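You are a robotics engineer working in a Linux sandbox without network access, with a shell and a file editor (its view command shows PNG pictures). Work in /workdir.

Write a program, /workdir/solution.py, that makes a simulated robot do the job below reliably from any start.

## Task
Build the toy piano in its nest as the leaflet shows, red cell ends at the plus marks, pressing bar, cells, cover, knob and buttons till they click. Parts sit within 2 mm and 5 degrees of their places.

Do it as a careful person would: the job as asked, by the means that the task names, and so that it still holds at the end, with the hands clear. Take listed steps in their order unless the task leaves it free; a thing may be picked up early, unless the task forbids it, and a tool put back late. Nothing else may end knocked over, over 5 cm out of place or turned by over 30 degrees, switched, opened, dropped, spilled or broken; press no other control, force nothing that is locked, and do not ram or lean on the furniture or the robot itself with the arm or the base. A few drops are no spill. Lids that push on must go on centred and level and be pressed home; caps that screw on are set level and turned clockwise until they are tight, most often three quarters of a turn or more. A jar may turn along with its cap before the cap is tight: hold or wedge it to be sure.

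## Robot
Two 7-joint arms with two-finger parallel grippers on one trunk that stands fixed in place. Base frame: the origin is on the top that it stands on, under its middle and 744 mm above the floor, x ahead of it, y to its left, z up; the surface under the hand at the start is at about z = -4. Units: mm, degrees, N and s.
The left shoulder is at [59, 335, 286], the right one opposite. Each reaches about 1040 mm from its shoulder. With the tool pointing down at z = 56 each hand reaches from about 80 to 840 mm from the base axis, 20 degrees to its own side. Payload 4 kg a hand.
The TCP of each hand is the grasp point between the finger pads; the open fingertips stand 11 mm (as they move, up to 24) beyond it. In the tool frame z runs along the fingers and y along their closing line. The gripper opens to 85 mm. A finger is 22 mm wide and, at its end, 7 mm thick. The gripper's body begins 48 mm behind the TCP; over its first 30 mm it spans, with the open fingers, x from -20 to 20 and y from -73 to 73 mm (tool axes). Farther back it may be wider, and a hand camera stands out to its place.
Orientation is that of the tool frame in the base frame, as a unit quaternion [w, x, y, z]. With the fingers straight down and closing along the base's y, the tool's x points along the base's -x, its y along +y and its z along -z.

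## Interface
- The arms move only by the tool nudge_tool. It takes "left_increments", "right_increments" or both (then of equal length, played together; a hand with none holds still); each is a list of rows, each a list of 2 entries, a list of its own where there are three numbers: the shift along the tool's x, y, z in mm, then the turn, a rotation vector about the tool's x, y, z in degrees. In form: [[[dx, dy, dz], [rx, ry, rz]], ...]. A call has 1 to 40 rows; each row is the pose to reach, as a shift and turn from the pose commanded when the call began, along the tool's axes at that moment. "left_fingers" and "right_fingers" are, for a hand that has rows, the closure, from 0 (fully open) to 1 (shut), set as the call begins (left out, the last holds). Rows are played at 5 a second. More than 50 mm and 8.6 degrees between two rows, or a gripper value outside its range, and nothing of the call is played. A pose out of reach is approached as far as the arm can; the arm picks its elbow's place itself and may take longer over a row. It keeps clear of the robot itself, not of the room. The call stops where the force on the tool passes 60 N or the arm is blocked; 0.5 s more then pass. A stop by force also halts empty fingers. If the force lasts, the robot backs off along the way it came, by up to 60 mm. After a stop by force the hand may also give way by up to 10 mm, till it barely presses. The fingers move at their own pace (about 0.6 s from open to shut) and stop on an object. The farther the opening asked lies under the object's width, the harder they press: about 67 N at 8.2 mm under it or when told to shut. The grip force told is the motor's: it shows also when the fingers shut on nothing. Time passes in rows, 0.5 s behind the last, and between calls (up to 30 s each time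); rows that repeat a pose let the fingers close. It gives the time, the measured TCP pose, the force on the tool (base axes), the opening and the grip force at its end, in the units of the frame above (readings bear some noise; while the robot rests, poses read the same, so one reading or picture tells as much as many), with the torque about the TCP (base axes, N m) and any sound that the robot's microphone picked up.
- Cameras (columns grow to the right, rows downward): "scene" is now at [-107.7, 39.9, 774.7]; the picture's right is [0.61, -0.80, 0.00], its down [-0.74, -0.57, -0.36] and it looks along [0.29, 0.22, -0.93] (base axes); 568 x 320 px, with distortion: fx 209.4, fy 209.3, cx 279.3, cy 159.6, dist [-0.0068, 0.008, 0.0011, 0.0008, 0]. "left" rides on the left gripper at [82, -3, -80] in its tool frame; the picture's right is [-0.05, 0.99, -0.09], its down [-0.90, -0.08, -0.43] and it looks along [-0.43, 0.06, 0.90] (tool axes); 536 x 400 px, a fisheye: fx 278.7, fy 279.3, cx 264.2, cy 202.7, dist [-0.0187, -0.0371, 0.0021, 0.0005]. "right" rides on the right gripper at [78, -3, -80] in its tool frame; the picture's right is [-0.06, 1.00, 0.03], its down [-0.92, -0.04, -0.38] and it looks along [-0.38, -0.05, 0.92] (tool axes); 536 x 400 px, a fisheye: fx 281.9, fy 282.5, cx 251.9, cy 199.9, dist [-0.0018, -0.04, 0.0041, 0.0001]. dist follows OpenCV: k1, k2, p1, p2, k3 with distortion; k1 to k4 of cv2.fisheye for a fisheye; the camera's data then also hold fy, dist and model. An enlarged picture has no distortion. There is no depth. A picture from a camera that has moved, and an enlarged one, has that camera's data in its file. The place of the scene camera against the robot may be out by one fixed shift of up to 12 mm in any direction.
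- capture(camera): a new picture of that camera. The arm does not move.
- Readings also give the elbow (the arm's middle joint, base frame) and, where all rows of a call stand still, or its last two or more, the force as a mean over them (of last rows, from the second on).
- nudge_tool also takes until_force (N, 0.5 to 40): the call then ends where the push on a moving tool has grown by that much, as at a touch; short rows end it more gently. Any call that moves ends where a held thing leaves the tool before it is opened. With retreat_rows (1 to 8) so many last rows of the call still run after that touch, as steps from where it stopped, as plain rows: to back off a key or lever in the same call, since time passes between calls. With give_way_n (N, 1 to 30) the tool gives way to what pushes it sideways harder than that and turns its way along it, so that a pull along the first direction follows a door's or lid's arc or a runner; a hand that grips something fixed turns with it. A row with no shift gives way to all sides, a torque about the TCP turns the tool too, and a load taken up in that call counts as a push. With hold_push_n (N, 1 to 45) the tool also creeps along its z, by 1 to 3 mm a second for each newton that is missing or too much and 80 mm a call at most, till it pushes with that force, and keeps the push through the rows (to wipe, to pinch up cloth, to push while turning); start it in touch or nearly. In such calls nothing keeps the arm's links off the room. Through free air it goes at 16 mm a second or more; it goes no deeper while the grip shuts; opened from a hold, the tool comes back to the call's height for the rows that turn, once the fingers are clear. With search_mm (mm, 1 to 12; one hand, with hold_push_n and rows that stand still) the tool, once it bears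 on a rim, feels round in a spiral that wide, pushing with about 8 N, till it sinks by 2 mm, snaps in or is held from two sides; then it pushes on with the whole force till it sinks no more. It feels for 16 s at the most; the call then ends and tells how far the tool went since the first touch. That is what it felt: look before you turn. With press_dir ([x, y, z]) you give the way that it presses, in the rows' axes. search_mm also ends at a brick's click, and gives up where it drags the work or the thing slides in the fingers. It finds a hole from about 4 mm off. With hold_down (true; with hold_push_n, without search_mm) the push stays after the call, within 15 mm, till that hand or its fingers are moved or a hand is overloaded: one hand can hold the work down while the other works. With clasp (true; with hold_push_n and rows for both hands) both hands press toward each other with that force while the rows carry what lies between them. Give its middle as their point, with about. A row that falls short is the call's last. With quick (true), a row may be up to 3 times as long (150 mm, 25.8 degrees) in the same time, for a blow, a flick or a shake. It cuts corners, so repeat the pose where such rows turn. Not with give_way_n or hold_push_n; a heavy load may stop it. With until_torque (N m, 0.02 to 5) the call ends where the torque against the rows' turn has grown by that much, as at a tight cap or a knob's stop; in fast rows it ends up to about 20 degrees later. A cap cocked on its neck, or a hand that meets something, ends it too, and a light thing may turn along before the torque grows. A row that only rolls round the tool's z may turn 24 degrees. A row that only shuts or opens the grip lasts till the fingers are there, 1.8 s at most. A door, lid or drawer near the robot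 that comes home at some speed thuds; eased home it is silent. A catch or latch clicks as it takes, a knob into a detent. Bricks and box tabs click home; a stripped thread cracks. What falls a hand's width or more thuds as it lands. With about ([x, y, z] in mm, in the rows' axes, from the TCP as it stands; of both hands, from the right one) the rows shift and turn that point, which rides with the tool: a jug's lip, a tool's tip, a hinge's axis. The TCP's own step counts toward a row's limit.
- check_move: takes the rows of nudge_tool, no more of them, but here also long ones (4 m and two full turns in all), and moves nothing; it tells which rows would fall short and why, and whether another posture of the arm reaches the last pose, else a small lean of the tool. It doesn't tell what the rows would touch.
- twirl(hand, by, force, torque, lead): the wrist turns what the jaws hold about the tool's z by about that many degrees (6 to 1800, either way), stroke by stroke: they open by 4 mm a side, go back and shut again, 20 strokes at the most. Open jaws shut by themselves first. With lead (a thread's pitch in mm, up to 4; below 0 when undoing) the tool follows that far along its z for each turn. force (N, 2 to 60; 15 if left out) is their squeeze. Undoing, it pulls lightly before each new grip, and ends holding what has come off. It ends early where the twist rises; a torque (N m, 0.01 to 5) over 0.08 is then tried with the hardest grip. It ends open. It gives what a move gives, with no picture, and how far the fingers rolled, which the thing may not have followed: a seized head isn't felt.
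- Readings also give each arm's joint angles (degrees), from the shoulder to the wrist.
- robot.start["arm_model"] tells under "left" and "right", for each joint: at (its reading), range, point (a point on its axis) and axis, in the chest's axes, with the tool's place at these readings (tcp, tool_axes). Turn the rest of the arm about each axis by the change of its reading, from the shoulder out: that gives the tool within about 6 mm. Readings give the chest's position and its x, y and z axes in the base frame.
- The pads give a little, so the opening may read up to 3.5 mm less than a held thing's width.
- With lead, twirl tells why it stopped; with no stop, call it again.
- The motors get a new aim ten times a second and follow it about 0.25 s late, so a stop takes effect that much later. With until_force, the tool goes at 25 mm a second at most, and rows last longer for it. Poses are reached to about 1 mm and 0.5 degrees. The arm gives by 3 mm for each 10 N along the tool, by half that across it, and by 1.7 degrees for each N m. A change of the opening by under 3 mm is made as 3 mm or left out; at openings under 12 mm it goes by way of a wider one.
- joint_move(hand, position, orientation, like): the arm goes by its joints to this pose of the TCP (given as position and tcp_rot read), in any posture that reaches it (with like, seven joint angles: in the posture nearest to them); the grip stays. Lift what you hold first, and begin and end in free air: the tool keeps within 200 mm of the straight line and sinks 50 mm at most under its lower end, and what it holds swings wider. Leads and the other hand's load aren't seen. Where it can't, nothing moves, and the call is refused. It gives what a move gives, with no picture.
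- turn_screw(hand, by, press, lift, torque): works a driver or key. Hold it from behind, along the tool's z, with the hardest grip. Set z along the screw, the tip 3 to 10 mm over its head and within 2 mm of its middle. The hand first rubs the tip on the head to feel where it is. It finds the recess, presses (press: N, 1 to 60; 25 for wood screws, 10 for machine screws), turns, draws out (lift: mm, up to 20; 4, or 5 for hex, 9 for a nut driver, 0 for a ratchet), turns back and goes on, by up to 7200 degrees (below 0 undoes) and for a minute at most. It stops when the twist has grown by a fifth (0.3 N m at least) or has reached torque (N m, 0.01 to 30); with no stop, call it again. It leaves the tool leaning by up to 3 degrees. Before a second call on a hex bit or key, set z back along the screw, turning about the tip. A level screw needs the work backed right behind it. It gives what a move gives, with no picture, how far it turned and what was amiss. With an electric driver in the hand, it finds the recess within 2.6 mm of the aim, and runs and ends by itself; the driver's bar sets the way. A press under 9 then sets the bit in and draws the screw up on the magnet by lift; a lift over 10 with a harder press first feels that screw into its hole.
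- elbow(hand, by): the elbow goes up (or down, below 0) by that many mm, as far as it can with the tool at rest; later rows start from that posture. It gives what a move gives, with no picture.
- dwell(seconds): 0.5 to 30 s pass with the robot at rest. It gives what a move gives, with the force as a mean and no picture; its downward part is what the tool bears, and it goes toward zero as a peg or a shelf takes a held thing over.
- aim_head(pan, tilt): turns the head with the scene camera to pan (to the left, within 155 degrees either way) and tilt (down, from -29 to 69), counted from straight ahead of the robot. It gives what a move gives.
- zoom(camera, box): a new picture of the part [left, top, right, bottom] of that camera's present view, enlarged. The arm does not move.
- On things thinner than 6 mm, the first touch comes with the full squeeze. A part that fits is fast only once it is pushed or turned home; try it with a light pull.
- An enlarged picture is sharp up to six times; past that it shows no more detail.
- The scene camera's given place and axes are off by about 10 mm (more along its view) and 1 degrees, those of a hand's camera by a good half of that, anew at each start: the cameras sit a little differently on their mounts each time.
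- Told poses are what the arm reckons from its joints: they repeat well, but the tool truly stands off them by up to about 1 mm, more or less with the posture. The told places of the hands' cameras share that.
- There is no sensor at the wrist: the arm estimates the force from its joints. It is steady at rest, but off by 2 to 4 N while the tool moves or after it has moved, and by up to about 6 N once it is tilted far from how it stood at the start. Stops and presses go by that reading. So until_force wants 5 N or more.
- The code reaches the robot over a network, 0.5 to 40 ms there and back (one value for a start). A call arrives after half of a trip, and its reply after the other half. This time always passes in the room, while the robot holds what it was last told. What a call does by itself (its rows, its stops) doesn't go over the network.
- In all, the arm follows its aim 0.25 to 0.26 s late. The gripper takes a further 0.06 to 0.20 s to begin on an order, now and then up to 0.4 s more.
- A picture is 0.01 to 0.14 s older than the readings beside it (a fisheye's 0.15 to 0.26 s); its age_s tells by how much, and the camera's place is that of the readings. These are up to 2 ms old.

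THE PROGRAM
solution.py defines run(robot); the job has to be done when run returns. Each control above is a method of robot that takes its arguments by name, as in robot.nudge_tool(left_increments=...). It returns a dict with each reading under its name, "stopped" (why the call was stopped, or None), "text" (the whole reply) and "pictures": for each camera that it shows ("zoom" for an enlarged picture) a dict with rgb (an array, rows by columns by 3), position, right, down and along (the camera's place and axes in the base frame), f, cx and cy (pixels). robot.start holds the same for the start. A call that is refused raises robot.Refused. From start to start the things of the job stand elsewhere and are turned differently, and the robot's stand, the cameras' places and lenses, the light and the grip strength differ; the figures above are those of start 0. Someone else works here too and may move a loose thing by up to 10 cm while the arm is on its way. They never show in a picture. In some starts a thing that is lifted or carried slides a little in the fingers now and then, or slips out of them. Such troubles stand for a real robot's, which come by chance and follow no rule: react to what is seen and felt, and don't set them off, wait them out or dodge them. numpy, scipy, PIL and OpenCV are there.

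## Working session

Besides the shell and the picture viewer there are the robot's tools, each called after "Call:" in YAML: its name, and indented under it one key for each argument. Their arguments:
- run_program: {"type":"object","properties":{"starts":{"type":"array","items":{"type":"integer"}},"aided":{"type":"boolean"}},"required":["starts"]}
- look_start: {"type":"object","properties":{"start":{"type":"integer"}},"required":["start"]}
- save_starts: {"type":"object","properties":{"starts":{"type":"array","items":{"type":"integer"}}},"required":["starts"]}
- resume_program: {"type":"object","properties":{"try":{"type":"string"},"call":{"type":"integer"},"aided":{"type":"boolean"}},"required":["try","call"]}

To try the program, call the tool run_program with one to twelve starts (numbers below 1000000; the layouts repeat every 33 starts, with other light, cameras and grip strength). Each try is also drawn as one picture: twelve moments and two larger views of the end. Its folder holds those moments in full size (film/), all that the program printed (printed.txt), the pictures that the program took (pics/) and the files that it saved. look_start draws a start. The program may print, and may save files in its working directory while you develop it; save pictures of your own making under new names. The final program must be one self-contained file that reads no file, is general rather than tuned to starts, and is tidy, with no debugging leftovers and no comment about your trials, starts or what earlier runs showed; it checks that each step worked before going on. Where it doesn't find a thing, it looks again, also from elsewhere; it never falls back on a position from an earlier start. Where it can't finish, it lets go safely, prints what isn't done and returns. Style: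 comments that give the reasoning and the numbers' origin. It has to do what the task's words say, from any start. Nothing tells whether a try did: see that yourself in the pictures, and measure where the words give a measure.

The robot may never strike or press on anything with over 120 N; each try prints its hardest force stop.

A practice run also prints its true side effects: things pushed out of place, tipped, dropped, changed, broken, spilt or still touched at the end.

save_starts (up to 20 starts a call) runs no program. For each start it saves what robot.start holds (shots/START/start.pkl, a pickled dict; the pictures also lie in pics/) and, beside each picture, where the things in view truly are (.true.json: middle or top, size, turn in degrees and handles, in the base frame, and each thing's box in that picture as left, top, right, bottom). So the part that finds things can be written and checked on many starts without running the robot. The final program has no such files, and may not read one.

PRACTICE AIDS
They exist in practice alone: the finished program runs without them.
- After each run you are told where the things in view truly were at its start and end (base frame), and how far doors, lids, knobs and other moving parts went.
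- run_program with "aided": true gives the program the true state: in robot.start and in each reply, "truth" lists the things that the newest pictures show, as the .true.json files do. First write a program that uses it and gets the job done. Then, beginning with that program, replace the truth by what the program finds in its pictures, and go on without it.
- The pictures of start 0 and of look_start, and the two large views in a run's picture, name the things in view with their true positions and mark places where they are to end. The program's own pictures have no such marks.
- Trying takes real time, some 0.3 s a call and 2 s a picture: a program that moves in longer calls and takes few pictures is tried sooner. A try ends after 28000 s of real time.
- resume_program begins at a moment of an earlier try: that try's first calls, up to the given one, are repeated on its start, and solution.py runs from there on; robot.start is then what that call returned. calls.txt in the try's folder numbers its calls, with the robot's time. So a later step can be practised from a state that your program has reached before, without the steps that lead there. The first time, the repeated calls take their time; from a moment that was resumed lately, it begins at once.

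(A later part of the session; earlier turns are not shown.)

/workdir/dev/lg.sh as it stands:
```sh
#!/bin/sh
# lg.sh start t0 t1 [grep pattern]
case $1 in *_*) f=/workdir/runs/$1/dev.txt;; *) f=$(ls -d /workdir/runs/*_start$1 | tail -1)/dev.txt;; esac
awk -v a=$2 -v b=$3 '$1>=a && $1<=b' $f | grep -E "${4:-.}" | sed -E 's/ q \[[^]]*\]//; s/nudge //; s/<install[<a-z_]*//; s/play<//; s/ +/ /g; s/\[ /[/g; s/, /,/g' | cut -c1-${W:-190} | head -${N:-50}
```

Call:
resume_program:
  try: "037_start215"
  call: 98
  aided: true

```text
start 215: the program ran to its end; ended at 395 s after 60 calls; force stops 0; side effects: none; picture: runs/038_start215/film.png
truly, at the start (base frame, mm): contact board middle [436.0, -183.0, 9.0], turned 96.0 degrees; dome strip middle [488.0, -171.0, 10.0], turned -80.0 degrees; red piano key middle [380.0, 160.0, 5.0], turned -84.0 degrees; orange piano key middle [216.0, 179.0, 5.0], turned 12.0 degrees; yellow piano key middle [559.0, 137.0, 1.0], turned -162.0 degrees; green piano key middle [421.0, 58.0, 5.0], turned -171.0 degrees; teal piano key middle [344.0, 237.0, 5.0], turned -77.0 degrees; blue piano key middle [294.0, 309.0, 1.0], turned 116.0 degrees; purple piano key middle [232.0, 18.0, 5.0], turned 99.0 degrees; pink piano key middle [238.0, 72.0, 5.0], turned 91.0 degrees; large speaker middle [685.0, -473.0, 1.0], turned -34.0 degrees; key bar middle [536.0, -172.0, 12.0], turned -89.0 degrees; dry cell middle [485.0, -350.0, 8.0], turned -100.0 degrees; dry cell middle [487.0, -470.0, 8.0], turned -92.0 degrees; dry cell middle [469.0, -542.0, 8.0], turned 98.0 degrees; piano cover middle [285.0, -498.0, 18.0], turned -80.0 degrees
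truly, at the end (base frame, mm): contact board middle [250.0, -193.0, 8.0], turned -81.0 degrees; dome strip middle [250.0, -193.0, 15.0], turned 99.0 degrees; red piano key middle [380.0, 160.0, 5.0], turned -84.0 degrees; orange piano key middle [216.0, 179.0, 5.0], turned 12.0 degrees; yellow piano key middle [559.0, 137.0, 1.0], turned -162.0 degrees; green piano key middle [421.0, 58.0, 5.0], turned -171.0 degrees; teal piano key middle [344.0, 237.0, 5.0], turned -77.0 degrees; blue piano key middle [294.0, 309.0, 1.0], turned 116.0 degrees; purple piano key middle [232.0, 18.0, 5.0], turned 99.0 degrees; pink piano key middle [238.0, 72.0, 5.0], turned 91.0 degrees; large speaker middle [685.0, -473.0, 1.0], turned -34.0 degrees; key bar middle [536.0, -172.0, 12.0], turned -89.0 degrees; dry cell middle [485.0, -350.0, 8.0], turned -100.0 degrees; dry cell middle [487.0, -470.0, 8.0], turned -92.0 degrees; dry cell middle [469.0, -542.0, 8.0], turned 98.0 degrees; piano cover middle [285.0, -498.0, 18.0], turned -80.0 degrees
The piano is built.
```

```bash
cd /workdir && dev/b.sh '' && wc -l solution.py src/*.py && cat dev/b.sh && cat build.sh && ls dev && df -h /workdir | tail -1
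```

```text
2740 solution.py
  2740 solution.py
    81 src/a_geom.py
   191 src/b_shape.py
   224 src/c_models.py
   293 src/d_vision.py
    88 src/e_detect.py
   432 src/f_arm.py
   143 src/g_setup.py
   154 src/h_kit.py
   234 src/i_find.py
   206 src/j_plan.py
   158 src/k_search.py
   399 src/l_job.py
  5343 total
#!/bin/sh
# b.sh 'python settings' [run ck]   dev build
cd /workdir; printf '\n%s\n' "$1" > /tmp/opts.py
[ -n "$2" ] && python -c "
import base64,zlib;print('CK=',base64.b64encode(zlib.compress(open('runs/$2/ck$3.pkl','rb').read())))" >> /tmp/opts.py
./build.sh /tmp/opts.py dev/hooks.py
#!/bin/sh
# usage: build.sh [extra files]   (no extras = final program)
cd /workdir; cat src/*.py "$@" > solution.py; python -m py_compile solution.py && wc -l solution.py
b.sh
b0.pkl
b34.pkl
base1.pkl
base2.pkl
base3.pkl
base4.pkl
cc.pkl
cover.pkl
cover2.pkl
data
ed.py
f.py
fs
g1.py
g2.py
g3.py
g4.py
g5.py
g6.py
h.sh
hooks.py
lg.sh
lib.py
lib0.py
m.py
mk.py
mk.sh
mkfs.py
mock.py
mont.py
nests.pkl
parts.pkl
pm.py
q.sh
s.sh
scales.npy
show.py
slips.py
t1.py
t10.py
t11.py
t12.py
t13.py
t14.py
t2.py
t3.py
t4.py
t5.py
t6.py
t7.py
t8.py
t9.py
tr.py
tr2.py
tri.py
x1.py
x2.py
/dev/vda        252G   22G   60G  27% /
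```

Call:
run_program:
  starts: [222,223,224,225,226,227,228,229,230,231,232]
  aided: true

```text
start 222: the program ran to its end; ended at 1253 s after 679 calls; force stops 0; side effects: none; picture: runs/039_start222/film.png
truly, at the start (base frame, mm): contact board middle [391.0, -198.0, 13.0], turned 102.0 degrees; dome strip middle [443.0, -194.0, 14.0], turned -87.0 degrees; red piano key middle [388.0, 25.0, 10.0], turned -84.0 degrees; orange piano key middle [206.0, 148.0, 10.0], turned 127.0 degrees; yellow piano key middle [93.0, 124.0, 6.0], turned -160.0 degrees; green piano key middle [242.0, 67.0, 10.0], turned 112.0 degrees; teal piano key middle [544.0, 89.0, 6.0], turned 56.0 degrees; blue piano key middle [303.0, 223.0, 10.0], turned -106.0 degrees; purple piano key middle [210.0, 12.0, 10.0], turned -97.0 degrees; pink piano key middle [367.0, 148.0, 10.0], turned 67.0 degrees; large speaker middle [465.0, -384.0, 12.0], turned 60.0 degrees; key bar middle [497.0, -195.0, 17.0], turned 90.0 degrees; dry cell middle [354.0, -432.0, 16.0], turned -78.0 degrees; dry cell middle [373.0, -520.0, 16.0], turned -78.0 degrees; dry cell middle [344.0, -671.0, 6.0], turned -101.0 degrees; piano cover middle [94.0, -524.0, 23.0], turned 20.0 degrees
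truly, at the end (base frame, mm): contact board middle [200.0, -205.0, 13.0], turned 92.0 degrees; dome strip middle [200.0, -206.0, 19.0], turned 92.0 degrees; red piano key middle [224.0, -104.0, 30.0], turned -88.0 degrees; orange piano key middle [225.0, -132.0, 30.0], turned -88.0 degrees; yellow piano key middle [226.0, -161.0, 30.0], turned -88.0 degrees; green piano key middle [228.0, -190.0, 30.0], turned -88.0 degrees; teal piano key middle [229.0, -219.0, 30.0], turned -88.0 degrees; blue piano key middle [230.0, -247.0, 30.0], turned -88.0 degrees; purple piano key middle [231.0, -276.0, 30.0], turned -88.0 degrees; pink piano key middle [232.0, -305.0, 30.0], turned -88.0 degrees; large speaker middle [308.0, -102.0, 17.0], turned -88.0 degrees; key bar middle [273.0, -202.0, 41.0], turned 92.0 degrees; dry cell middle [318.0, -274.0, 22.0], turned -87.0 degrees; dry cell middle [316.0, -219.0, 22.0], turned -88.0 degrees; dry cell middle [313.0, -164.0, 21.0], turned -88.0 degrees; piano cover middle [293.0, -201.0, 50.0], turned -88.0 degrees
The piano is built.

start 223: the program ran to its end; ended at 1291 s after 706 calls; force stops 0; side effects: none; picture: runs/039_start223/film.png
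truly, at the start (base frame, mm): contact board middle [386.0, 377.0, 8.0], turned -71.0 degrees; dome strip middle [437.0, 388.0, 9.0], turned -82.0 degrees; red piano key middle [15.0, 494.0, 0.0], turned 149.0 degrees; orange piano key middle [204.0, 652.0, 4.0], turned 78.0 degrees; yellow piano key middle [233.0, 781.0, 4.0], turned 109.0 degrees; green piano key middle [354.0, 767.0, 4.0], turned -161.0 degrees; teal piano key middle [360.0, 661.0, 4.0], turned -102.0 degrees; blue piano key middle [339.0, 605.0, 4.0], turned 76.0 degrees; purple piano key middle [483.0, 712.0, 0.0], turned -140.0 degrees; pink piano key middle [239.0, 722.0, 4.0], turned 72.0 degrees; large speaker middle [543.0, 112.0, -1.0], turned 82.0 degrees; key bar middle [491.0, 388.0, 11.0], turned 98.0 degrees; dry cell middle [375.0, 175.0, 10.0], turned -89.0 degrees; dry cell middle [415.0, 85.0, 6.0], turned 103.0 degrees; dry cell middle [367.0, -95.0, 0.0], turned -88.0 degrees; piano cover middle [235.0, 44.0, 16.0], turned -73.0 degrees
truly, at the end (base frame, mm): contact board middle [202.0, 370.0, 7.0], turned -81.0 degrees; dome strip middle [202.0, 370.0, 12.0], turned -81.0 degrees; red piano key middle [214.0, 471.0, 24.0], turned -81.0 degrees; orange piano key middle [218.0, 444.0, 24.0], turned -81.0 degrees; yellow piano key middle [223.0, 416.0, 24.0], turned -81.0 degrees; green piano key middle [227.0, 388.0, 24.0], turned -80.0 degrees; teal piano key middle [232.0, 361.0, 24.0], turned -80.0 degrees; blue piano key middle [236.0, 333.0, 24.0], turned -81.0 degrees; purple piano key middle [241.0, 305.0, 24.0], turned -81.0 degrees; pink piano key middle [245.0, 278.0, 24.0], turned -81.0 degrees; large speaker middle [296.0, 482.0, 10.0], turned 89.0 degrees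; key bar middle [273.0, 382.0, 34.0], turned -81.0 degrees; dry cell middle [317.0, 371.0, 15.0], turned -81.0 degrees; dry cell middle [308.0, 424.0, 15.0], turned -80.0 degrees; dry cell middle [325.0, 317.0, 15.0], turned -81.0 degrees; piano cover middle [293.0, 385.0, 43.0], turned -81.0 degrees
red key: the right hand has no free way
The piano is built.

start 224: the program ran to its end; ended at 1107 s after 630 calls; force stops 0; side effects: none; picture: runs/039_start224/film.png
truly, at the start (base frame, mm): contact board middle [476.0, 310.0, 4.0], turned 90.0 degrees; dome strip middle [527.0, 300.0, 6.0], turned -97.0 degrees; red piano key middle [614.0, 589.0, -2.0], turned 179.0 degrees; orange piano key middle [286.0, 704.0, 1.0], turned -121.0 degrees; yellow piano key middle [405.0, 700.0, 1.0], turned -75.0 degrees; green piano key middle [204.0, 616.0, 1.0], turned -91.0 degrees; teal piano key middle [318.0, 548.0, 1.0], turned -108.0 degrees; blue piano key middle [240.0, 674.0, 1.0], turned 70.0 degrees; purple piano key middle [289.0, 789.0, 1.0], turned -95.0 degrees; pink piano key middle [340.0, 631.0, 1.0], turned 105.0 degrees; large speaker middle [589.0, -97.0, -3.0], turned 15.0 degrees; key bar middle [564.0, 299.0, 8.0], turned 79.0 degrees; dry cell middle [355.0, 109.0, -2.0], turned 44.0 degrees; dry cell middle [343.0, 24.0, -2.0], turned 58.0 degrees; dry cell middle [408.0, -48.0, 4.0], turned 177.0 degrees; piano cover middle [175.0, 40.0, 14.0], turned -97.0 degrees
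truly, at the end (base frame, mm): contact board middle [286.0, 328.0, 4.0], turned 83.0 degrees; dome strip middle [286.0, 328.0, 10.0], turned -97.0 degrees; red piano key middle [325.0, 421.0, 21.0], turned -97.0 degrees; orange piano key middle [322.0, 394.0, 21.0], turned -97.0 degrees; yellow piano key middle [319.0, 366.0, 21.0], turned -97.0 degrees; green piano key middle [316.0, 338.0, 21.0], turned -97.0 degrees; teal piano key middle [312.0, 310.0, 21.0], turned -97.0 degrees; blue piano key middle [309.0, 282.0, 21.0], turned -97.0 degrees; purple piano key middle [306.0, 255.0, 21.0], turned -97.0 degrees; pink piano key middle [303.0, 227.0, 21.0], turned -97.0 degrees; large speaker middle [407.0, 409.0, 8.0], turned 17.0 degrees; key bar middle [358.0, 319.0, 31.0], turned 83.0 degrees; dry cell middle [390.0, 243.0, 13.0], turned -97.0 degrees; dry cell middle [396.0, 296.0, 13.0], turned -97.0 degrees; dry cell middle [403.0, 350.0, 13.0], turned -97.0 degrees; piano cover middle [377.0, 317.0, 40.0], turned -97.0 degrees
The piano is built.

start 225: the program ran to its end; ended at 1084 s after 634 calls; force stops 0; side effects: none; picture: runs/039_start225/film.png
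truly, at the start (base frame, mm): contact board middle [469.0, 302.0, 8.0], turned 80.0 degrees; dome strip middle [523.0, 295.0, 9.0], turned -98.0 degrees; red piano key middle [326.0, 553.0, 4.0], turned -87.0 degrees; orange piano key middle [440.0, 650.0, 4.0], turned -125.0 degrees; yellow piano key middle [447.0, 591.0, 4.0], turned -111.0 degrees; green piano key middle [199.0, 420.0, 0.0], turned 150.0 degrees; teal piano key middle [193.0, 572.0, 0.0], turned -16.0 degrees; blue piano key middle [457.0, 829.0, 0.0], turned 84.0 degrees; purple piano key middle [594.0, 679.0, 0.0], turned -24.0 degrees; pink piano key middle [463.0, 520.0, 4.0], turned -93.0 degrees; large speaker middle [606.0, 17.0, -1.0], turned -108.0 degrees; key bar middle [564.0, 293.0, 11.0], turned 80.0 degrees; dry cell middle [357.0, 122.0, 0.0], turned 39.0 degrees; dry cell middle [364.0, -28.0, 6.0], turned -61.0 degrees; dry cell middle [397.0, -146.0, 4.0], turned 61.0 degrees; piano cover middle [196.0, 20.0, 15.0], turned 113.0 degrees
truly, at the end (base frame, mm): contact board middle [300.0, 332.0, 6.0], turned 82.0 degrees; dome strip middle [299.0, 333.0, 12.0], turned -98.0 degrees; red piano key middle [339.0, 421.0, 22.0], turned -98.0 degrees; orange piano key middle [336.0, 394.0, 22.0], turned -98.0 degrees; yellow piano key middle [332.0, 368.0, 22.0], turned -98.0 degrees; green piano key middle [328.0, 342.0, 22.0], turned -99.0 degrees; teal piano key middle [324.0, 316.0, 22.0], turned -98.0 degrees; blue piano key middle [320.0, 289.0, 22.0], turned -98.0 degrees; purple piano key middle [317.0, 263.0, 22.0], turned -98.0 degrees; pink piano key middle [312.0, 237.0, 22.0], turned -98.0 degrees; large speaker middle [416.0, 407.0, 10.0], turned 18.0 degrees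; key bar middle [367.0, 323.0, 32.0], turned -98.0 degrees; dry cell middle [411.0, 351.0, 14.0], turned -98.0 degrees; dry cell middle [403.0, 300.0, 14.0], turned -98.0 degrees; dry cell middle [396.0, 250.0, 14.0], turned -99.0 degrees; piano cover middle [386.0, 320.0, 40.0], turned -98.0 degrees
The piano is built.

start 226: the program ran to its end; ended at 1200 s after 680 calls; force stops 0; side effects: none; picture: runs/039_start226/film.png
truly, at the start (base frame, mm): contact board middle [446.0, -112.0, 11.0], turned -80.0 degrees; dome strip middle [492.0, -102.0, 12.0], turned -74.0 degrees; red piano key middle [246.0, 327.0, 4.0], turned 92.0 degrees; orange piano key middle [242.0, 91.0, 8.0], turned 102.0 degrees; yellow piano key middle [367.0, 144.0, 8.0], turned -93.0 degrees; green piano key middle [346.0, 234.0, 8.0], turned -51.0 degrees; teal piano key middle [373.0, 71.0, 8.0], turned 106.0 degrees; blue piano key middle [237.0, 44.0, 8.0], turned 105.0 degrees; purple piano key middle [210.0, 142.0, 8.0], turned 84.0 degrees; pink piano key middle [511.0, 189.0, 4.0], turned -100.0 degrees; large speaker middle [605.0, -439.0, 9.0], turned -104.0 degrees; key bar middle [527.0, -88.0, 14.0], turned 105.0 degrees; dry cell middle [487.0, -356.0, 10.0], turned -21.0 degrees; dry cell middle [482.0, -470.0, 14.0], turned -76.0 degrees; dry cell middle [418.0, -603.0, 4.0], turned 50.0 degrees; piano cover middle [284.0, -491.0, 21.0], turned -156.0 degrees
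truly, at the end (base frame, mm): contact board middle [264.0, -177.0, 11.0], turned 104.0 degrees; dome strip middle [264.0, -178.0, 17.0], turned -76.0 degrees; red piano key middle [267.0, -73.0, 28.0], turned -76.0 degrees; orange piano key middle [274.0, -101.0, 28.0], turned -76.0 degrees; yellow piano key middle [281.0, -129.0, 28.0], turned -76.0 degrees; green piano key middle [288.0, -156.0, 28.0], turned -76.0 degrees; teal piano key middle [295.0, -184.0, 28.0], turned -76.0 degrees; blue piano key middle [302.0, -212.0, 28.0], turned -76.0 degrees; purple piano key middle [309.0, -240.0, 28.0], turned -77.0 degrees; pink piano key middle [316.0, -268.0, 28.0], turned -76.0 degrees; large speaker middle [350.0, -54.0, 14.0], turned 1.0 degrees; key bar middle [336.0, -159.0, 38.0], turned -76.0 degrees; dry cell middle [367.0, -113.0, 20.0], turned -76.0 degrees; dry cell middle [394.0, -220.0, 19.0], turned -76.0 degrees; dry cell middle [381.0, -167.0, 20.0], turned -76.0 degrees; piano cover middle [355.0, -154.0, 48.0], turned -76.0 degrees
speaker: it jams above its seat
The piano is built.

start 227: the program ran to its end; ended at 1288 s after 699 calls; force stops 0; side effects: none; picture: runs/039_start227/film.png
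truly, at the start (base frame, mm): contact board middle [347.0, 436.0, 10.0], turned 96.0 degrees; dome strip middle [398.0, 450.0, 11.0], turned -79.0 degrees; red piano key middle [124.0, 646.0, 7.0], turned -63.0 degrees; orange piano key middle [-61.0, 610.0, 3.0], turned -158.0 degrees; yellow piano key middle [412.0, 766.0, 3.0], turned -33.0 degrees; green piano key middle [-27.0, 491.0, 3.0], turned 68.0 degrees; teal piano key middle [274.0, 701.0, 7.0], turned -105.0 degrees; blue piano key middle [117.0, 742.0, 7.0], turned 174.0 degrees; purple piano key middle [279.0, 772.0, 7.0], turned -87.0 degrees; pink piano key middle [243.0, 836.0, 7.0], turned 61.0 degrees; large speaker middle [600.0, 30.0, 2.0], turned 68.0 degrees; key bar middle [446.0, 449.0, 13.0], turned 111.0 degrees; dry cell middle [402.0, 209.0, 8.0], turned 149.0 degrees; dry cell middle [271.0, 78.0, 3.0], turned -58.0 degrees; dry cell middle [365.0, -63.0, 3.0], turned -144.0 degrees; piano cover middle [182.0, 88.0, 18.0], turned -75.0 degrees
truly, at the end (base frame, mm): contact board middle [164.0, 404.0, 9.0], turned 101.0 degrees; dome strip middle [164.0, 404.0, 14.0], turned -79.0 degrees; red piano key middle [171.0, 499.0, 25.0], turned -80.0 degrees; orange piano key middle [177.0, 474.0, 25.0], turned -80.0 degrees; yellow piano key middle [182.0, 448.0, 25.0], turned -78.0 degrees; green piano key middle [187.0, 422.0, 25.0], turned -79.0 degrees; teal piano key middle [192.0, 397.0, 25.0], turned -79.0 degrees; blue piano key middle [197.0, 371.0, 25.0], turned -79.0 degrees; purple piano key middle [202.0, 345.0, 25.0], turned -80.0 degrees; pink piano key middle [207.0, 320.0, 25.0], turned -80.0 degrees; large speaker middle [248.0, 513.0, 12.0], turned -117.0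 degrees; key bar middle [230.0, 417.0, 34.0], turned 101.0 degrees; dry cell middle [261.0, 458.0, 17.0], turned -79.0 degrees; dry cell middle [281.0, 359.0, 17.0], turned -79.0 degrees; dry cell middle [271.0, 408.0, 17.0], turned -79.0 degrees; piano cover middle [248.0, 421.0, 42.0], turned -79.0 degrees
orange key: it slipped out of the fingers
The piano is built.

start 228: the program ran to its end; ended at 1344 s after 635 calls; force stops 0; side effects: none; picture: runs/039_start228/film.png
truly, at the start (base frame, mm): contact board middle [470.0, 140.0, 11.0], turned 76.0 degrees; dome strip middle [519.0, 137.0, 12.0], turned -97.0 degrees; red piano key middle [341.0, 510.0, 7.0], turned 21.0 degrees; orange piano key middle [370.0, 349.0, 7.0], turned 98.0 degrees; yellow piano key middle [506.0, 360.0, 7.0], turned 101.0 degrees; green piano key middle [457.0, 431.0, 7.0], turned 149.0 degrees; teal piano key middle [544.0, 671.0, 3.0], turned -64.0 degrees; blue piano key middle [734.0, 372.0, 3.0], turned -114.0 degrees; purple piano key middle [372.0, 434.0, 7.0], turned -83.0 degrees; pink piano key middle [202.0, 350.0, 3.0], turned -179.0 degrees; large speaker middle [583.0, -174.0, 3.0], turned -117.0 degrees; key bar middle [575.0, 121.0, 14.0], turned 87.0 degrees; dry cell middle [436.0, -26.0, 3.0], turned 60.0 degrees; dry cell middle [389.0, -176.0, 13.0], turned 99.0 degrees; dry cell middle [358.0, -297.0, 3.0], turned 102.0 degrees; piano cover middle [196.0, -132.0, 19.0], turned -76.0 degrees
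truly, at the end (base frame, mm): contact board middle [289.0, 172.0, 10.0], turned 83.0 degrees; dome strip middle [289.0, 172.0, 15.0], turned -97.0 degrees; red piano key middle [327.0, 261.0, 26.0], turned -98.0 degrees; orange piano key middle [324.0, 235.0, 26.0], turned -98.0 degrees; yellow piano key middle [320.0, 208.0, 26.0], turned -97.0 degrees; green piano key middle [317.0, 182.0, 26.0], turned -97.0 degrees; teal piano key middle [313.0, 156.0, 26.0], turned -98.0 degrees; blue piano key middle [310.0, 129.0, 26.0], turned -98.0 degrees; purple piano key middle [306.0, 103.0, 26.0], turned -98.0 degrees; pink piano key middle [303.0, 76.0, 26.0], turned -97.0 degrees; large speaker middle [583.0, -174.0, 3.0], turned -117.0 degrees; key bar middle [587.0, 121.0, 0.0], turned 83.0 degrees; dry cell middle [436.0, -26.0, 3.0], turned 60.0 degrees; dry cell middle [389.0, -176.0, 13.0], turned 99.0 degrees; dry cell middle [358.0, -297.0, 3.0], turned 102.0 degrees; piano cover middle [196.0, -132.0, 19.0], turned -76.0 degrees
orange key: it does not lie as it was seen
key bar: the fingers closed to 3.2 mm with 0 N on a part 13.3 mm wide
key bar: it is not where it was thought to be
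key bar: the hand has no room to take it that way
key bar: no hand can get at it
key bar: no hand can get at it
key bar: it is not where it was thought to be
key bar: the fingers met something beside it
key bar: the fingers met something beside it
key bar: the fingers met something beside it
key bar: the fingers met something beside it
key bar: the fingers closed to 0.0 mm with 62 N on a part 7.6 mm wide
key bar: the fingers met something beside it
key bar: the fingers met something beside it
key bar: the fingers met something beside it
key bar: the fingers met something beside it
key bar: the fingers met something beside it
Stopped, as the key bar could not be fitted. Not fitted: key bar, speaker, cell 1, cell 2, cell 3, cover, purple knob, red button, yellow button, green button.

start 229: the program ran to its end; ended at 1542 s after 707 calls; force stops 0; side effects: none; picture: runs/039_start229/film.png
truly, at the start (base frame, mm): contact board middle [464.0, 333.0, 13.0], turned 88.0 degrees; dome strip middle [508.0, 329.0, 14.0], turned -94.0 degrees; red piano key middle [54.0, 505.0, 6.0], turned 10.0 degrees; orange piano key middle [344.0, 619.0, 10.0], turned -83.0 degrees; yellow piano key middle [364.0, 828.0, 6.0], turned 74.0 degrees; green piano key middle [620.0, 703.0, 6.0], turned -34.0 degrees; teal piano key middle [314.0, 688.0, 10.0], turned 85.0 degrees; blue piano key middle [489.0, 730.0, 10.0], turned -168.0 degrees; purple piano key middle [632.0, 575.0, 6.0], turned 95.0 degrees; pink piano key middle [414.0, 574.0, 10.0], turned 82.0 degrees; large speaker middle [642.0, -96.0, 5.0], turned 98.0 degrees; key bar middle [570.0, 310.0, 11.0], turned 82.0 degrees; dry cell middle [377.0, 107.0, 11.0], turned -15.0 degrees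; dry cell middle [382.0, 22.0, 15.0], turned -94.0 degrees; dry cell middle [351.0, -139.0, 6.0], turned 96.0 degrees; piano cover middle [223.0, 59.0, 22.0], turned 71.0 degrees
truly, at the end (base frame, mm): contact board middle [268.0, 348.0, 12.0], turned 86.0 degrees; dome strip middle [268.0, 347.0, 18.0], turned -94.0 degrees; red piano key middle [303.0, 440.0, 29.0], turned -94.0 degrees; orange piano key middle [301.0, 413.0, 29.0], turned -94.0 degrees; yellow piano key middle [298.0, 386.0, 29.0], turned -95.0 degrees; green piano key middle [297.0, 359.0, 29.0], turned -95.0 degrees; teal piano key middle [295.0, 332.0, 29.0], turned -95.0 degrees; blue piano key middle [293.0, 305.0, 29.0], turned -94.0 degrees; purple piano key middle [290.0, 278.0, 29.0], turned -94.0 degrees; pink piano key middle [289.0, 251.0, 29.0], turned -94.0 degrees; large speaker middle [642.0, -96.0, 5.0], turned 98.0 degrees; key bar middle [576.0, 309.0, 3.0], turned 86.0 degrees; dry cell middle [377.0, 107.0, 11.0], turned -15.0 degrees; dry cell middle [382.0, 22.0, 15.0], turned -94.0 degrees; dry cell middle [351.0, -139.0, 6.0], turned 96.0 degrees; piano cover middle [223.0, 59.0, 22.0], turned 71.0 degrees
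contact board: it slipped out of the fingers
contact board: the fingers closed to 18.0 mm with 0 N on a part 21.4 mm wide
key bar: the fingers met something beside it
key bar: it is not where it was thought to be
key bar: the fingers met something beside it
key bar: no hand can get at it
key bar: it is not where it was thought to be
key bar: it is not where it was thought to be
key bar: no hand can get at it
key bar: it is not where it was thought to be
key bar: it is not where it was thought to be
key bar: the fingers closed to 0.0 mm with 65 N on a part 7.8 mm wide
key bar: no hand can get at it
key bar: no hand can get at it
key bar: no hand can get at it
key bar: no hand can get at it
key bar: no hand can get at it
key bar: the fingers met something beside it
Stopped, as the key bar could not be fitted. Not fitted: key bar, speaker, cell 1, cell 2, cell 3, cover, purple knob, red button, yellow button, green button.

start 230: the program ran to its end; ended at 1288 s after 706 calls; force stops 0; side effects: none; picture: runs/039_start230/film.png
truly, at the start (base frame, mm): contact board middle [440.0, 413.0, 11.0], turned 86.0 degrees; dome strip middle [488.0, 414.0, 12.0], turned -92.0 degrees; red piano key middle [455.0, 736.0, 8.0], turned 102.0 degrees; orange piano key middle [296.0, 673.0, 8.0], turned -117.0 degrees; yellow piano key middle [111.0, 676.0, 4.0], turned -21.0 degrees; green piano key middle [621.0, 687.0, 4.0], turned -66.0 degrees; teal piano key middle [302.0, 761.0, 8.0], turned -125.0 degrees; blue piano key middle [443.0, 653.0, 8.0], turned 87.0 degrees; purple piano key middle [445.0, 926.0, 4.0], turned -79.0 degrees; pink piano key middle [360.0, 806.0, 8.0], turned 70.0 degrees; large speaker middle [537.0, 98.0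, 3.0], turned -31.0 degrees; key bar middle [542.0, 401.0, 14.0], turned 90.0 degrees; dry cell middle [389.0, 159.0, 10.0], turned -92.0 degrees; dry cell middle [355.0, 81.0, 14.0], turned -92.0 degrees; dry cell middle [352.0, -54.0, 10.0], turned 108.0 degrees; piano cover middle [142.0, 136.0, 21.0], turned -88.0 degrees
truly, at the end (base frame, mm): contact board middle [244.0, 421.0, 11.0], turned -92.0 degrees; dome strip middle [244.0, 421.0, 17.0], turned 88.0 degrees; red piano key middle [275.0, 521.0, 28.0], turned -92.0 degrees; orange piano key middle [274.0, 492.0, 28.0], turned -91.0 degrees; yellow piano key middle [273.0, 463.0, 28.0], turned -91.0 degrees; green piano key middle [273.0, 435.0, 28.0], turned -92.0 degrees; teal piano key middle [272.0, 406.0, 28.0], turned -92.0 degrees; blue piano key middle [271.0, 377.0, 28.0], turned -93.0 degrees; purple piano key middle [270.0, 349.0, 28.0], turned -92.0 degrees; pink piano key middle [269.0, 320.0, 28.0], turned -92.0 degrees; large speaker middle [360.0, 515.0, 14.0], turned -91.0 degrees; key bar middle [318.0, 419.0, 38.0], turned 88.0 degrees; dry cell middle [361.0, 454.0, 20.0], turned -92.0 degrees; dry cell middle [359.0, 399.0, 19.0], turned -92.0 degrees; piano cover middle [338.0, 418.0, 47.0], turned -92.0 degrees; volume knob middle [343.0, 322.0, 55.0], turned 7.0 degrees
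speaker: it jams above its seat
The piano is built.

start 231: the program ran to its end; ended at 1392 s after 756 calls; force stops 0; side effects: none; picture: runs/039_start231/film.png
truly, at the start (base frame, mm): contact board middle [411.0, 283.0, 10.0], turned -85.0 degrees; dome strip middle [462.0, 286.0, 11.0], turned -83.0 degrees; red piano key middle [267.0, 573.0, 7.0], turned 45.0 degrees; orange piano key middle [419.0, 451.0, 3.0], turned -76.0 degrees; yellow piano key middle [467.0, 601.0, 3.0], turned -117.0 degrees; green piano key middle [315.0, 653.0, 7.0], turned 74.0 degrees; teal piano key middle [305.0, 613.0, 7.0], turned 66.0 degrees; blue piano key middle [135.0, 551.0, 7.0], turned -141.0 degrees; purple piano key middle [199.0, 712.0, 7.0], turned 73.0 degrees; pink piano key middle [164.0, 669.0, 7.0], turned 80.0 degrees; large speaker middle [388.0, -220.0, 2.0], turned 126.0 degrees; key bar middle [504.0, 278.0, 13.0], turned 99.0 degrees; dry cell middle [415.0, 114.0, 9.0], turned -84.0 degrees; dry cell middle [384.0, -27.0, 13.0], turned -82.0 degrees; dry cell middle [453.0, -148.0, 9.0], turned -25.0 degrees; piano cover middle [168.0, -31.0, 20.0], turned -73.0 degrees
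truly, at the end (base frame, mm): contact board middle [220.0, 259.0, 10.0], turned 97.0 degrees; dome strip middle [220.0, 259.0, 16.0], turned -83.0 degrees; red piano key middle [237.0, 361.0, 27.0], turned -84.0 degrees; orange piano key middle [240.0, 333.0, 27.0], turned -84.0 degrees; yellow piano key middle [243.0, 305.0, 27.0], turned -84.0 degrees; green piano key middle [247.0, 276.0, 27.0], turned -84.0 degrees; teal piano key middle [250.0, 247.0, 27.0], turned -83.0 degrees; blue piano key middle [254.0, 219.0, 27.0], turned -83.0 degrees; purple piano key middle [256.0, 191.0, 27.0], turned -83.0 degrees; pink piano key middle [260.0, 162.0, 27.0], turned -83.0 degrees; large speaker middle [321.0, 370.0, 14.0], turned 103.0 degrees; key bar middle [293.0, 267.0, 38.0], turned -83.0 degrees; dry cell middle [344.0, 198.0, 19.0], turned -84.0 degrees; dry cell middle [337.0, 253.0, 19.0], turned -84.0 degrees; dry cell middle [331.0, 308.0, 19.0], turned -83.0 degrees; piano cover middle [314.0, 269.0, 47.0], turned -83.0 degrees
red key: it does not lie as it was seen
key bar: it does not click
The piano is built.

start 232: the program ran to its end; ended at 1686 s after 860 calls; force stops 0; side effects: none; picture: runs/039_start232/film.png
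truly, at the start (base frame, mm): contact board middle [422.0, -24.0, 12.0], turned 100.0 degrees; dome strip middle [473.0, -27.0, 13.0], turned -89.0 degrees; red piano key middle [406.0, 323.0, 8.0], turned 139.0 degrees; orange piano key middle [101.0, 180.0, 4.0], turned 12.0 degrees; yellow piano key middle [263.0, 263.0, 8.0], turned 158.0 degrees; green piano key middle [364.0, 172.0, 8.0], turned -51.0 degrees; teal piano key middle [541.0, 241.0, 4.0], turned 147.0 degrees; blue piano key middle [333.0, 457.0, 4.0], turned 56.0 degrees; purple piano key middle [126.0, 7.0, 4.0], turned 170.0 degrees; pink piano key middle [320.0, 250.0, 8.0], turned 1.0 degrees; large speaker middle [573.0, -325.0, 3.0], turned 49.0 degrees; key bar middle [521.0, -46.0, 15.0], turned 85.0 degrees; dry cell middle [384.0, -215.0, 4.0], turned 160.0 degrees; dry cell middle [423.0, -379.0, 10.0], turned 176.0 degrees; dry cell middle [357.0, -517.0, 4.0], turned 125.0 degrees; piano cover middle [248.0, -384.0, 20.0], turned -86.0 degrees
truly, at the end (base frame, mm): contact board middle [241.0, -57.0, 11.0], turned -89.0 degrees; dome strip middle [241.0, -57.0, 16.0], turned 91.0 degrees; red piano key middle [267.0, 41.0, 28.0], turned -89.0 degrees; orange piano key middle [267.0, 13.0, 28.0], turned -89.0 degrees; yellow piano key middle [268.0, -14.0, 28.0], turned -89.0 degrees; green piano key middle [269.0, -42.0, 28.0], turned -89.0 degrees; teal piano key middle [269.0, -71.0, 28.0], turned -89.0 degrees; blue piano key middle [269.0, -99.0, 28.0], turned -89.0 degrees; purple piano key middle [270.0, -127.0, 28.0], turned -89.0 degrees; pink piano key middle [270.0, -154.0, 28.0], turned -89.0 degrees; large speaker middle [350.0, 40.0, 14.0], turned 155.0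 degrees; key bar middle [313.0, -56.0, 38.0], turned -89.0 degrees; dry cell middle [355.0, -127.0, 19.0], turned -89.0 degrees; dry cell middle [353.0, -19.0, 19.0], turned -89.0 degrees; dry cell middle [354.0, -73.0, 19.0], turned -89.0 degrees; piano cover middle [333.0, -55.0, 47.0], turned -89.0 degrees
dome strip: it slipped out of the fingers
cell 3: the fingers met something beside it
cell 3: the fingers met something beside it
cell 3: the fingers met something beside it
cell 3: it slipped out of the fingers
cell 3: the fingers met something beside it
red button: it slipped out of the fingers
red button: it is not where it was thought to be
The piano is built.
```

```bash
cd /workdir && cat dev/q.sh dev/s.sh dev/h.sh; grep -n "TRY\|SETBACK\|FALLEN\|DROPPED\|LOST" runs/039_start228/dev.txt | cut -c1-200 | sed -n 10,40p
```

```text
#!/bin/sh
W=${W:-240} /workdir/dev/lg.sh "$@" | sed -E "s/\{'until_force': 8\}//; s/stopped in row [0-9]+ \([a-z]+ hand\): //; s/best_fit<best_fit<//; s/<advance//; s/the force on the tool ch.*//; s/'press_dir': \[[^]]*\]//; s/hold_push_n//"
#!/bin/sh
# summary of the newest runs: s.sh NNN [pattern]
for d in /workdir/runs/$1_*; do echo "== $d $(grep END $d/dev.txt)"; grep -E "${2:-SETBACK|Error|Lost}" $d/dev.txt | sed -E 's/ +/ /g' | cut -c1-${W:-130} | head -${N:-12}; done
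#!/bin/sh
# h.sh run [name]: compact history
grep -E "PLAN|SETBACK|FALLEN|LOST|DROPPED" /workdir/runs/$1/dev.txt | grep -E "${2:-.}" | sed -E 's/ +/ /g; s/\[ /[/g; s/\.[0-9]+ (PLAN|SETBACK|FALLEN)/ \1/; s/(contact board|dome strip|key bar|[a-z]+ (key|knob|button)|cell [0-9]|cover|speaker):? //; s/FALLEN/F/; s/ cpu [0-9]+//; s/ n [0-9]+//; s/PLAN \[[^]]*\]/P/; s/SETBACK/!/; s/([0-9][0-9])\.[0-9]*/\1/g; s/\[([0-9]+), [0-9]+, [0-9]+\] sc/v\1/; s/\(.ASIDE.*/ASIDE/; s/the fingers //; s/it is not where.*/not there/; s/met something beside it/bump/' | tr '\n' ' ' | sed -E 's/ ([0-9]+ F )/\n\1/g; s/ +[0-9]+ (P|!) / \1 /g' | cut -c1-${W:-190} | head -${N:-8}; echo
531: 516.3 TRY ck288 blue key 
556: 556.2 TRY ck305 blue key 
595: 586.8 TRY ck330 purple key 
637: 624.9 TRY ck358 pink key 
683: 679.9 TRY ck390 key bar 
767: 702.9 SETBACK key bar: the fingers closed to 3.2 mm with 0 N on a part 13.3 mm wide
770: 705.6 TRY ck401 key bar 
783: 728.3 SETBACK key bar: it is not where it was thought to be
784: 728.3 TRY ck411 key bar 
869: 744.9 SETBACK key bar: the hand has no room to take it that way
872: 748.0 TRY ck420 key bar 
901: 753.8 SETBACK key bar: no hand can get at it
902: 753.8 TRY ck423 key bar 
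930: 758.6 SETBACK key bar: no hand can get at it
931: 758.6 TRY ck425 key bar astray
1126: 780.0 FALLEN #723 key bar [137, 136, 135] sc 0.27 n 1176 [587.61 122.21   6.31] up [0.02 0.14 0.99] cpu 8 [([587.0, 121.0, 0.0], 0)]
1129: 780.0 SETBACK key bar: it is not where it was thought to be
1130: 780.0 TRY ck436 key bar astray
1392: 929.0 FALLEN #927 key bar [156, 155, 154] sc 0.41 n 960 [447.67 138.09   0.29] up [-0.02  1.    0.06] cpu 8 []
1425: 950.9 SETBACK key bar: the fingers met something beside it
1428: 953.4 TRY ck497 key bar astray
1620: 966.9 FALLEN #1141 key bar [160, 159, 158] sc 0.32 n 960 [447.17 135.32   0.42] up [-0.02  1.    0.05] cpu 8 []
1653: 989.4 SETBACK key bar: the fingers met something beside it
1656: 991.8 TRY ck511 key bar astray
1847:1002.2 FALLEN #1355 key bar [164, 163, 162] sc 0.28 n 906 [447.02 138.25  -1.83] up [-0.02  1.    0.07] cpu 8 []
1880:1026.0 SETBACK key bar: the fingers met something beside it
1883:1028.4 TRY ck524 key bar astray
2074:1039.2 FALLEN #1569 key bar [168, 167, 166] sc 0.30 n 887 [449.03 155.2   -2.21] up [-0.01  1.    0.04] cpu 8 []
2107:1062.4 SETBACK key bar: the fingers met something beside it
2110:1064.8 TRY ck537 key bar astray
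2301:1075.6 FALLEN #1783 key bar [172, 171, 170] sc 0.29 n 805 [449.32 149.16   3.9 ] up [-0.03  0.99 -0.14] cpu 9 []
```

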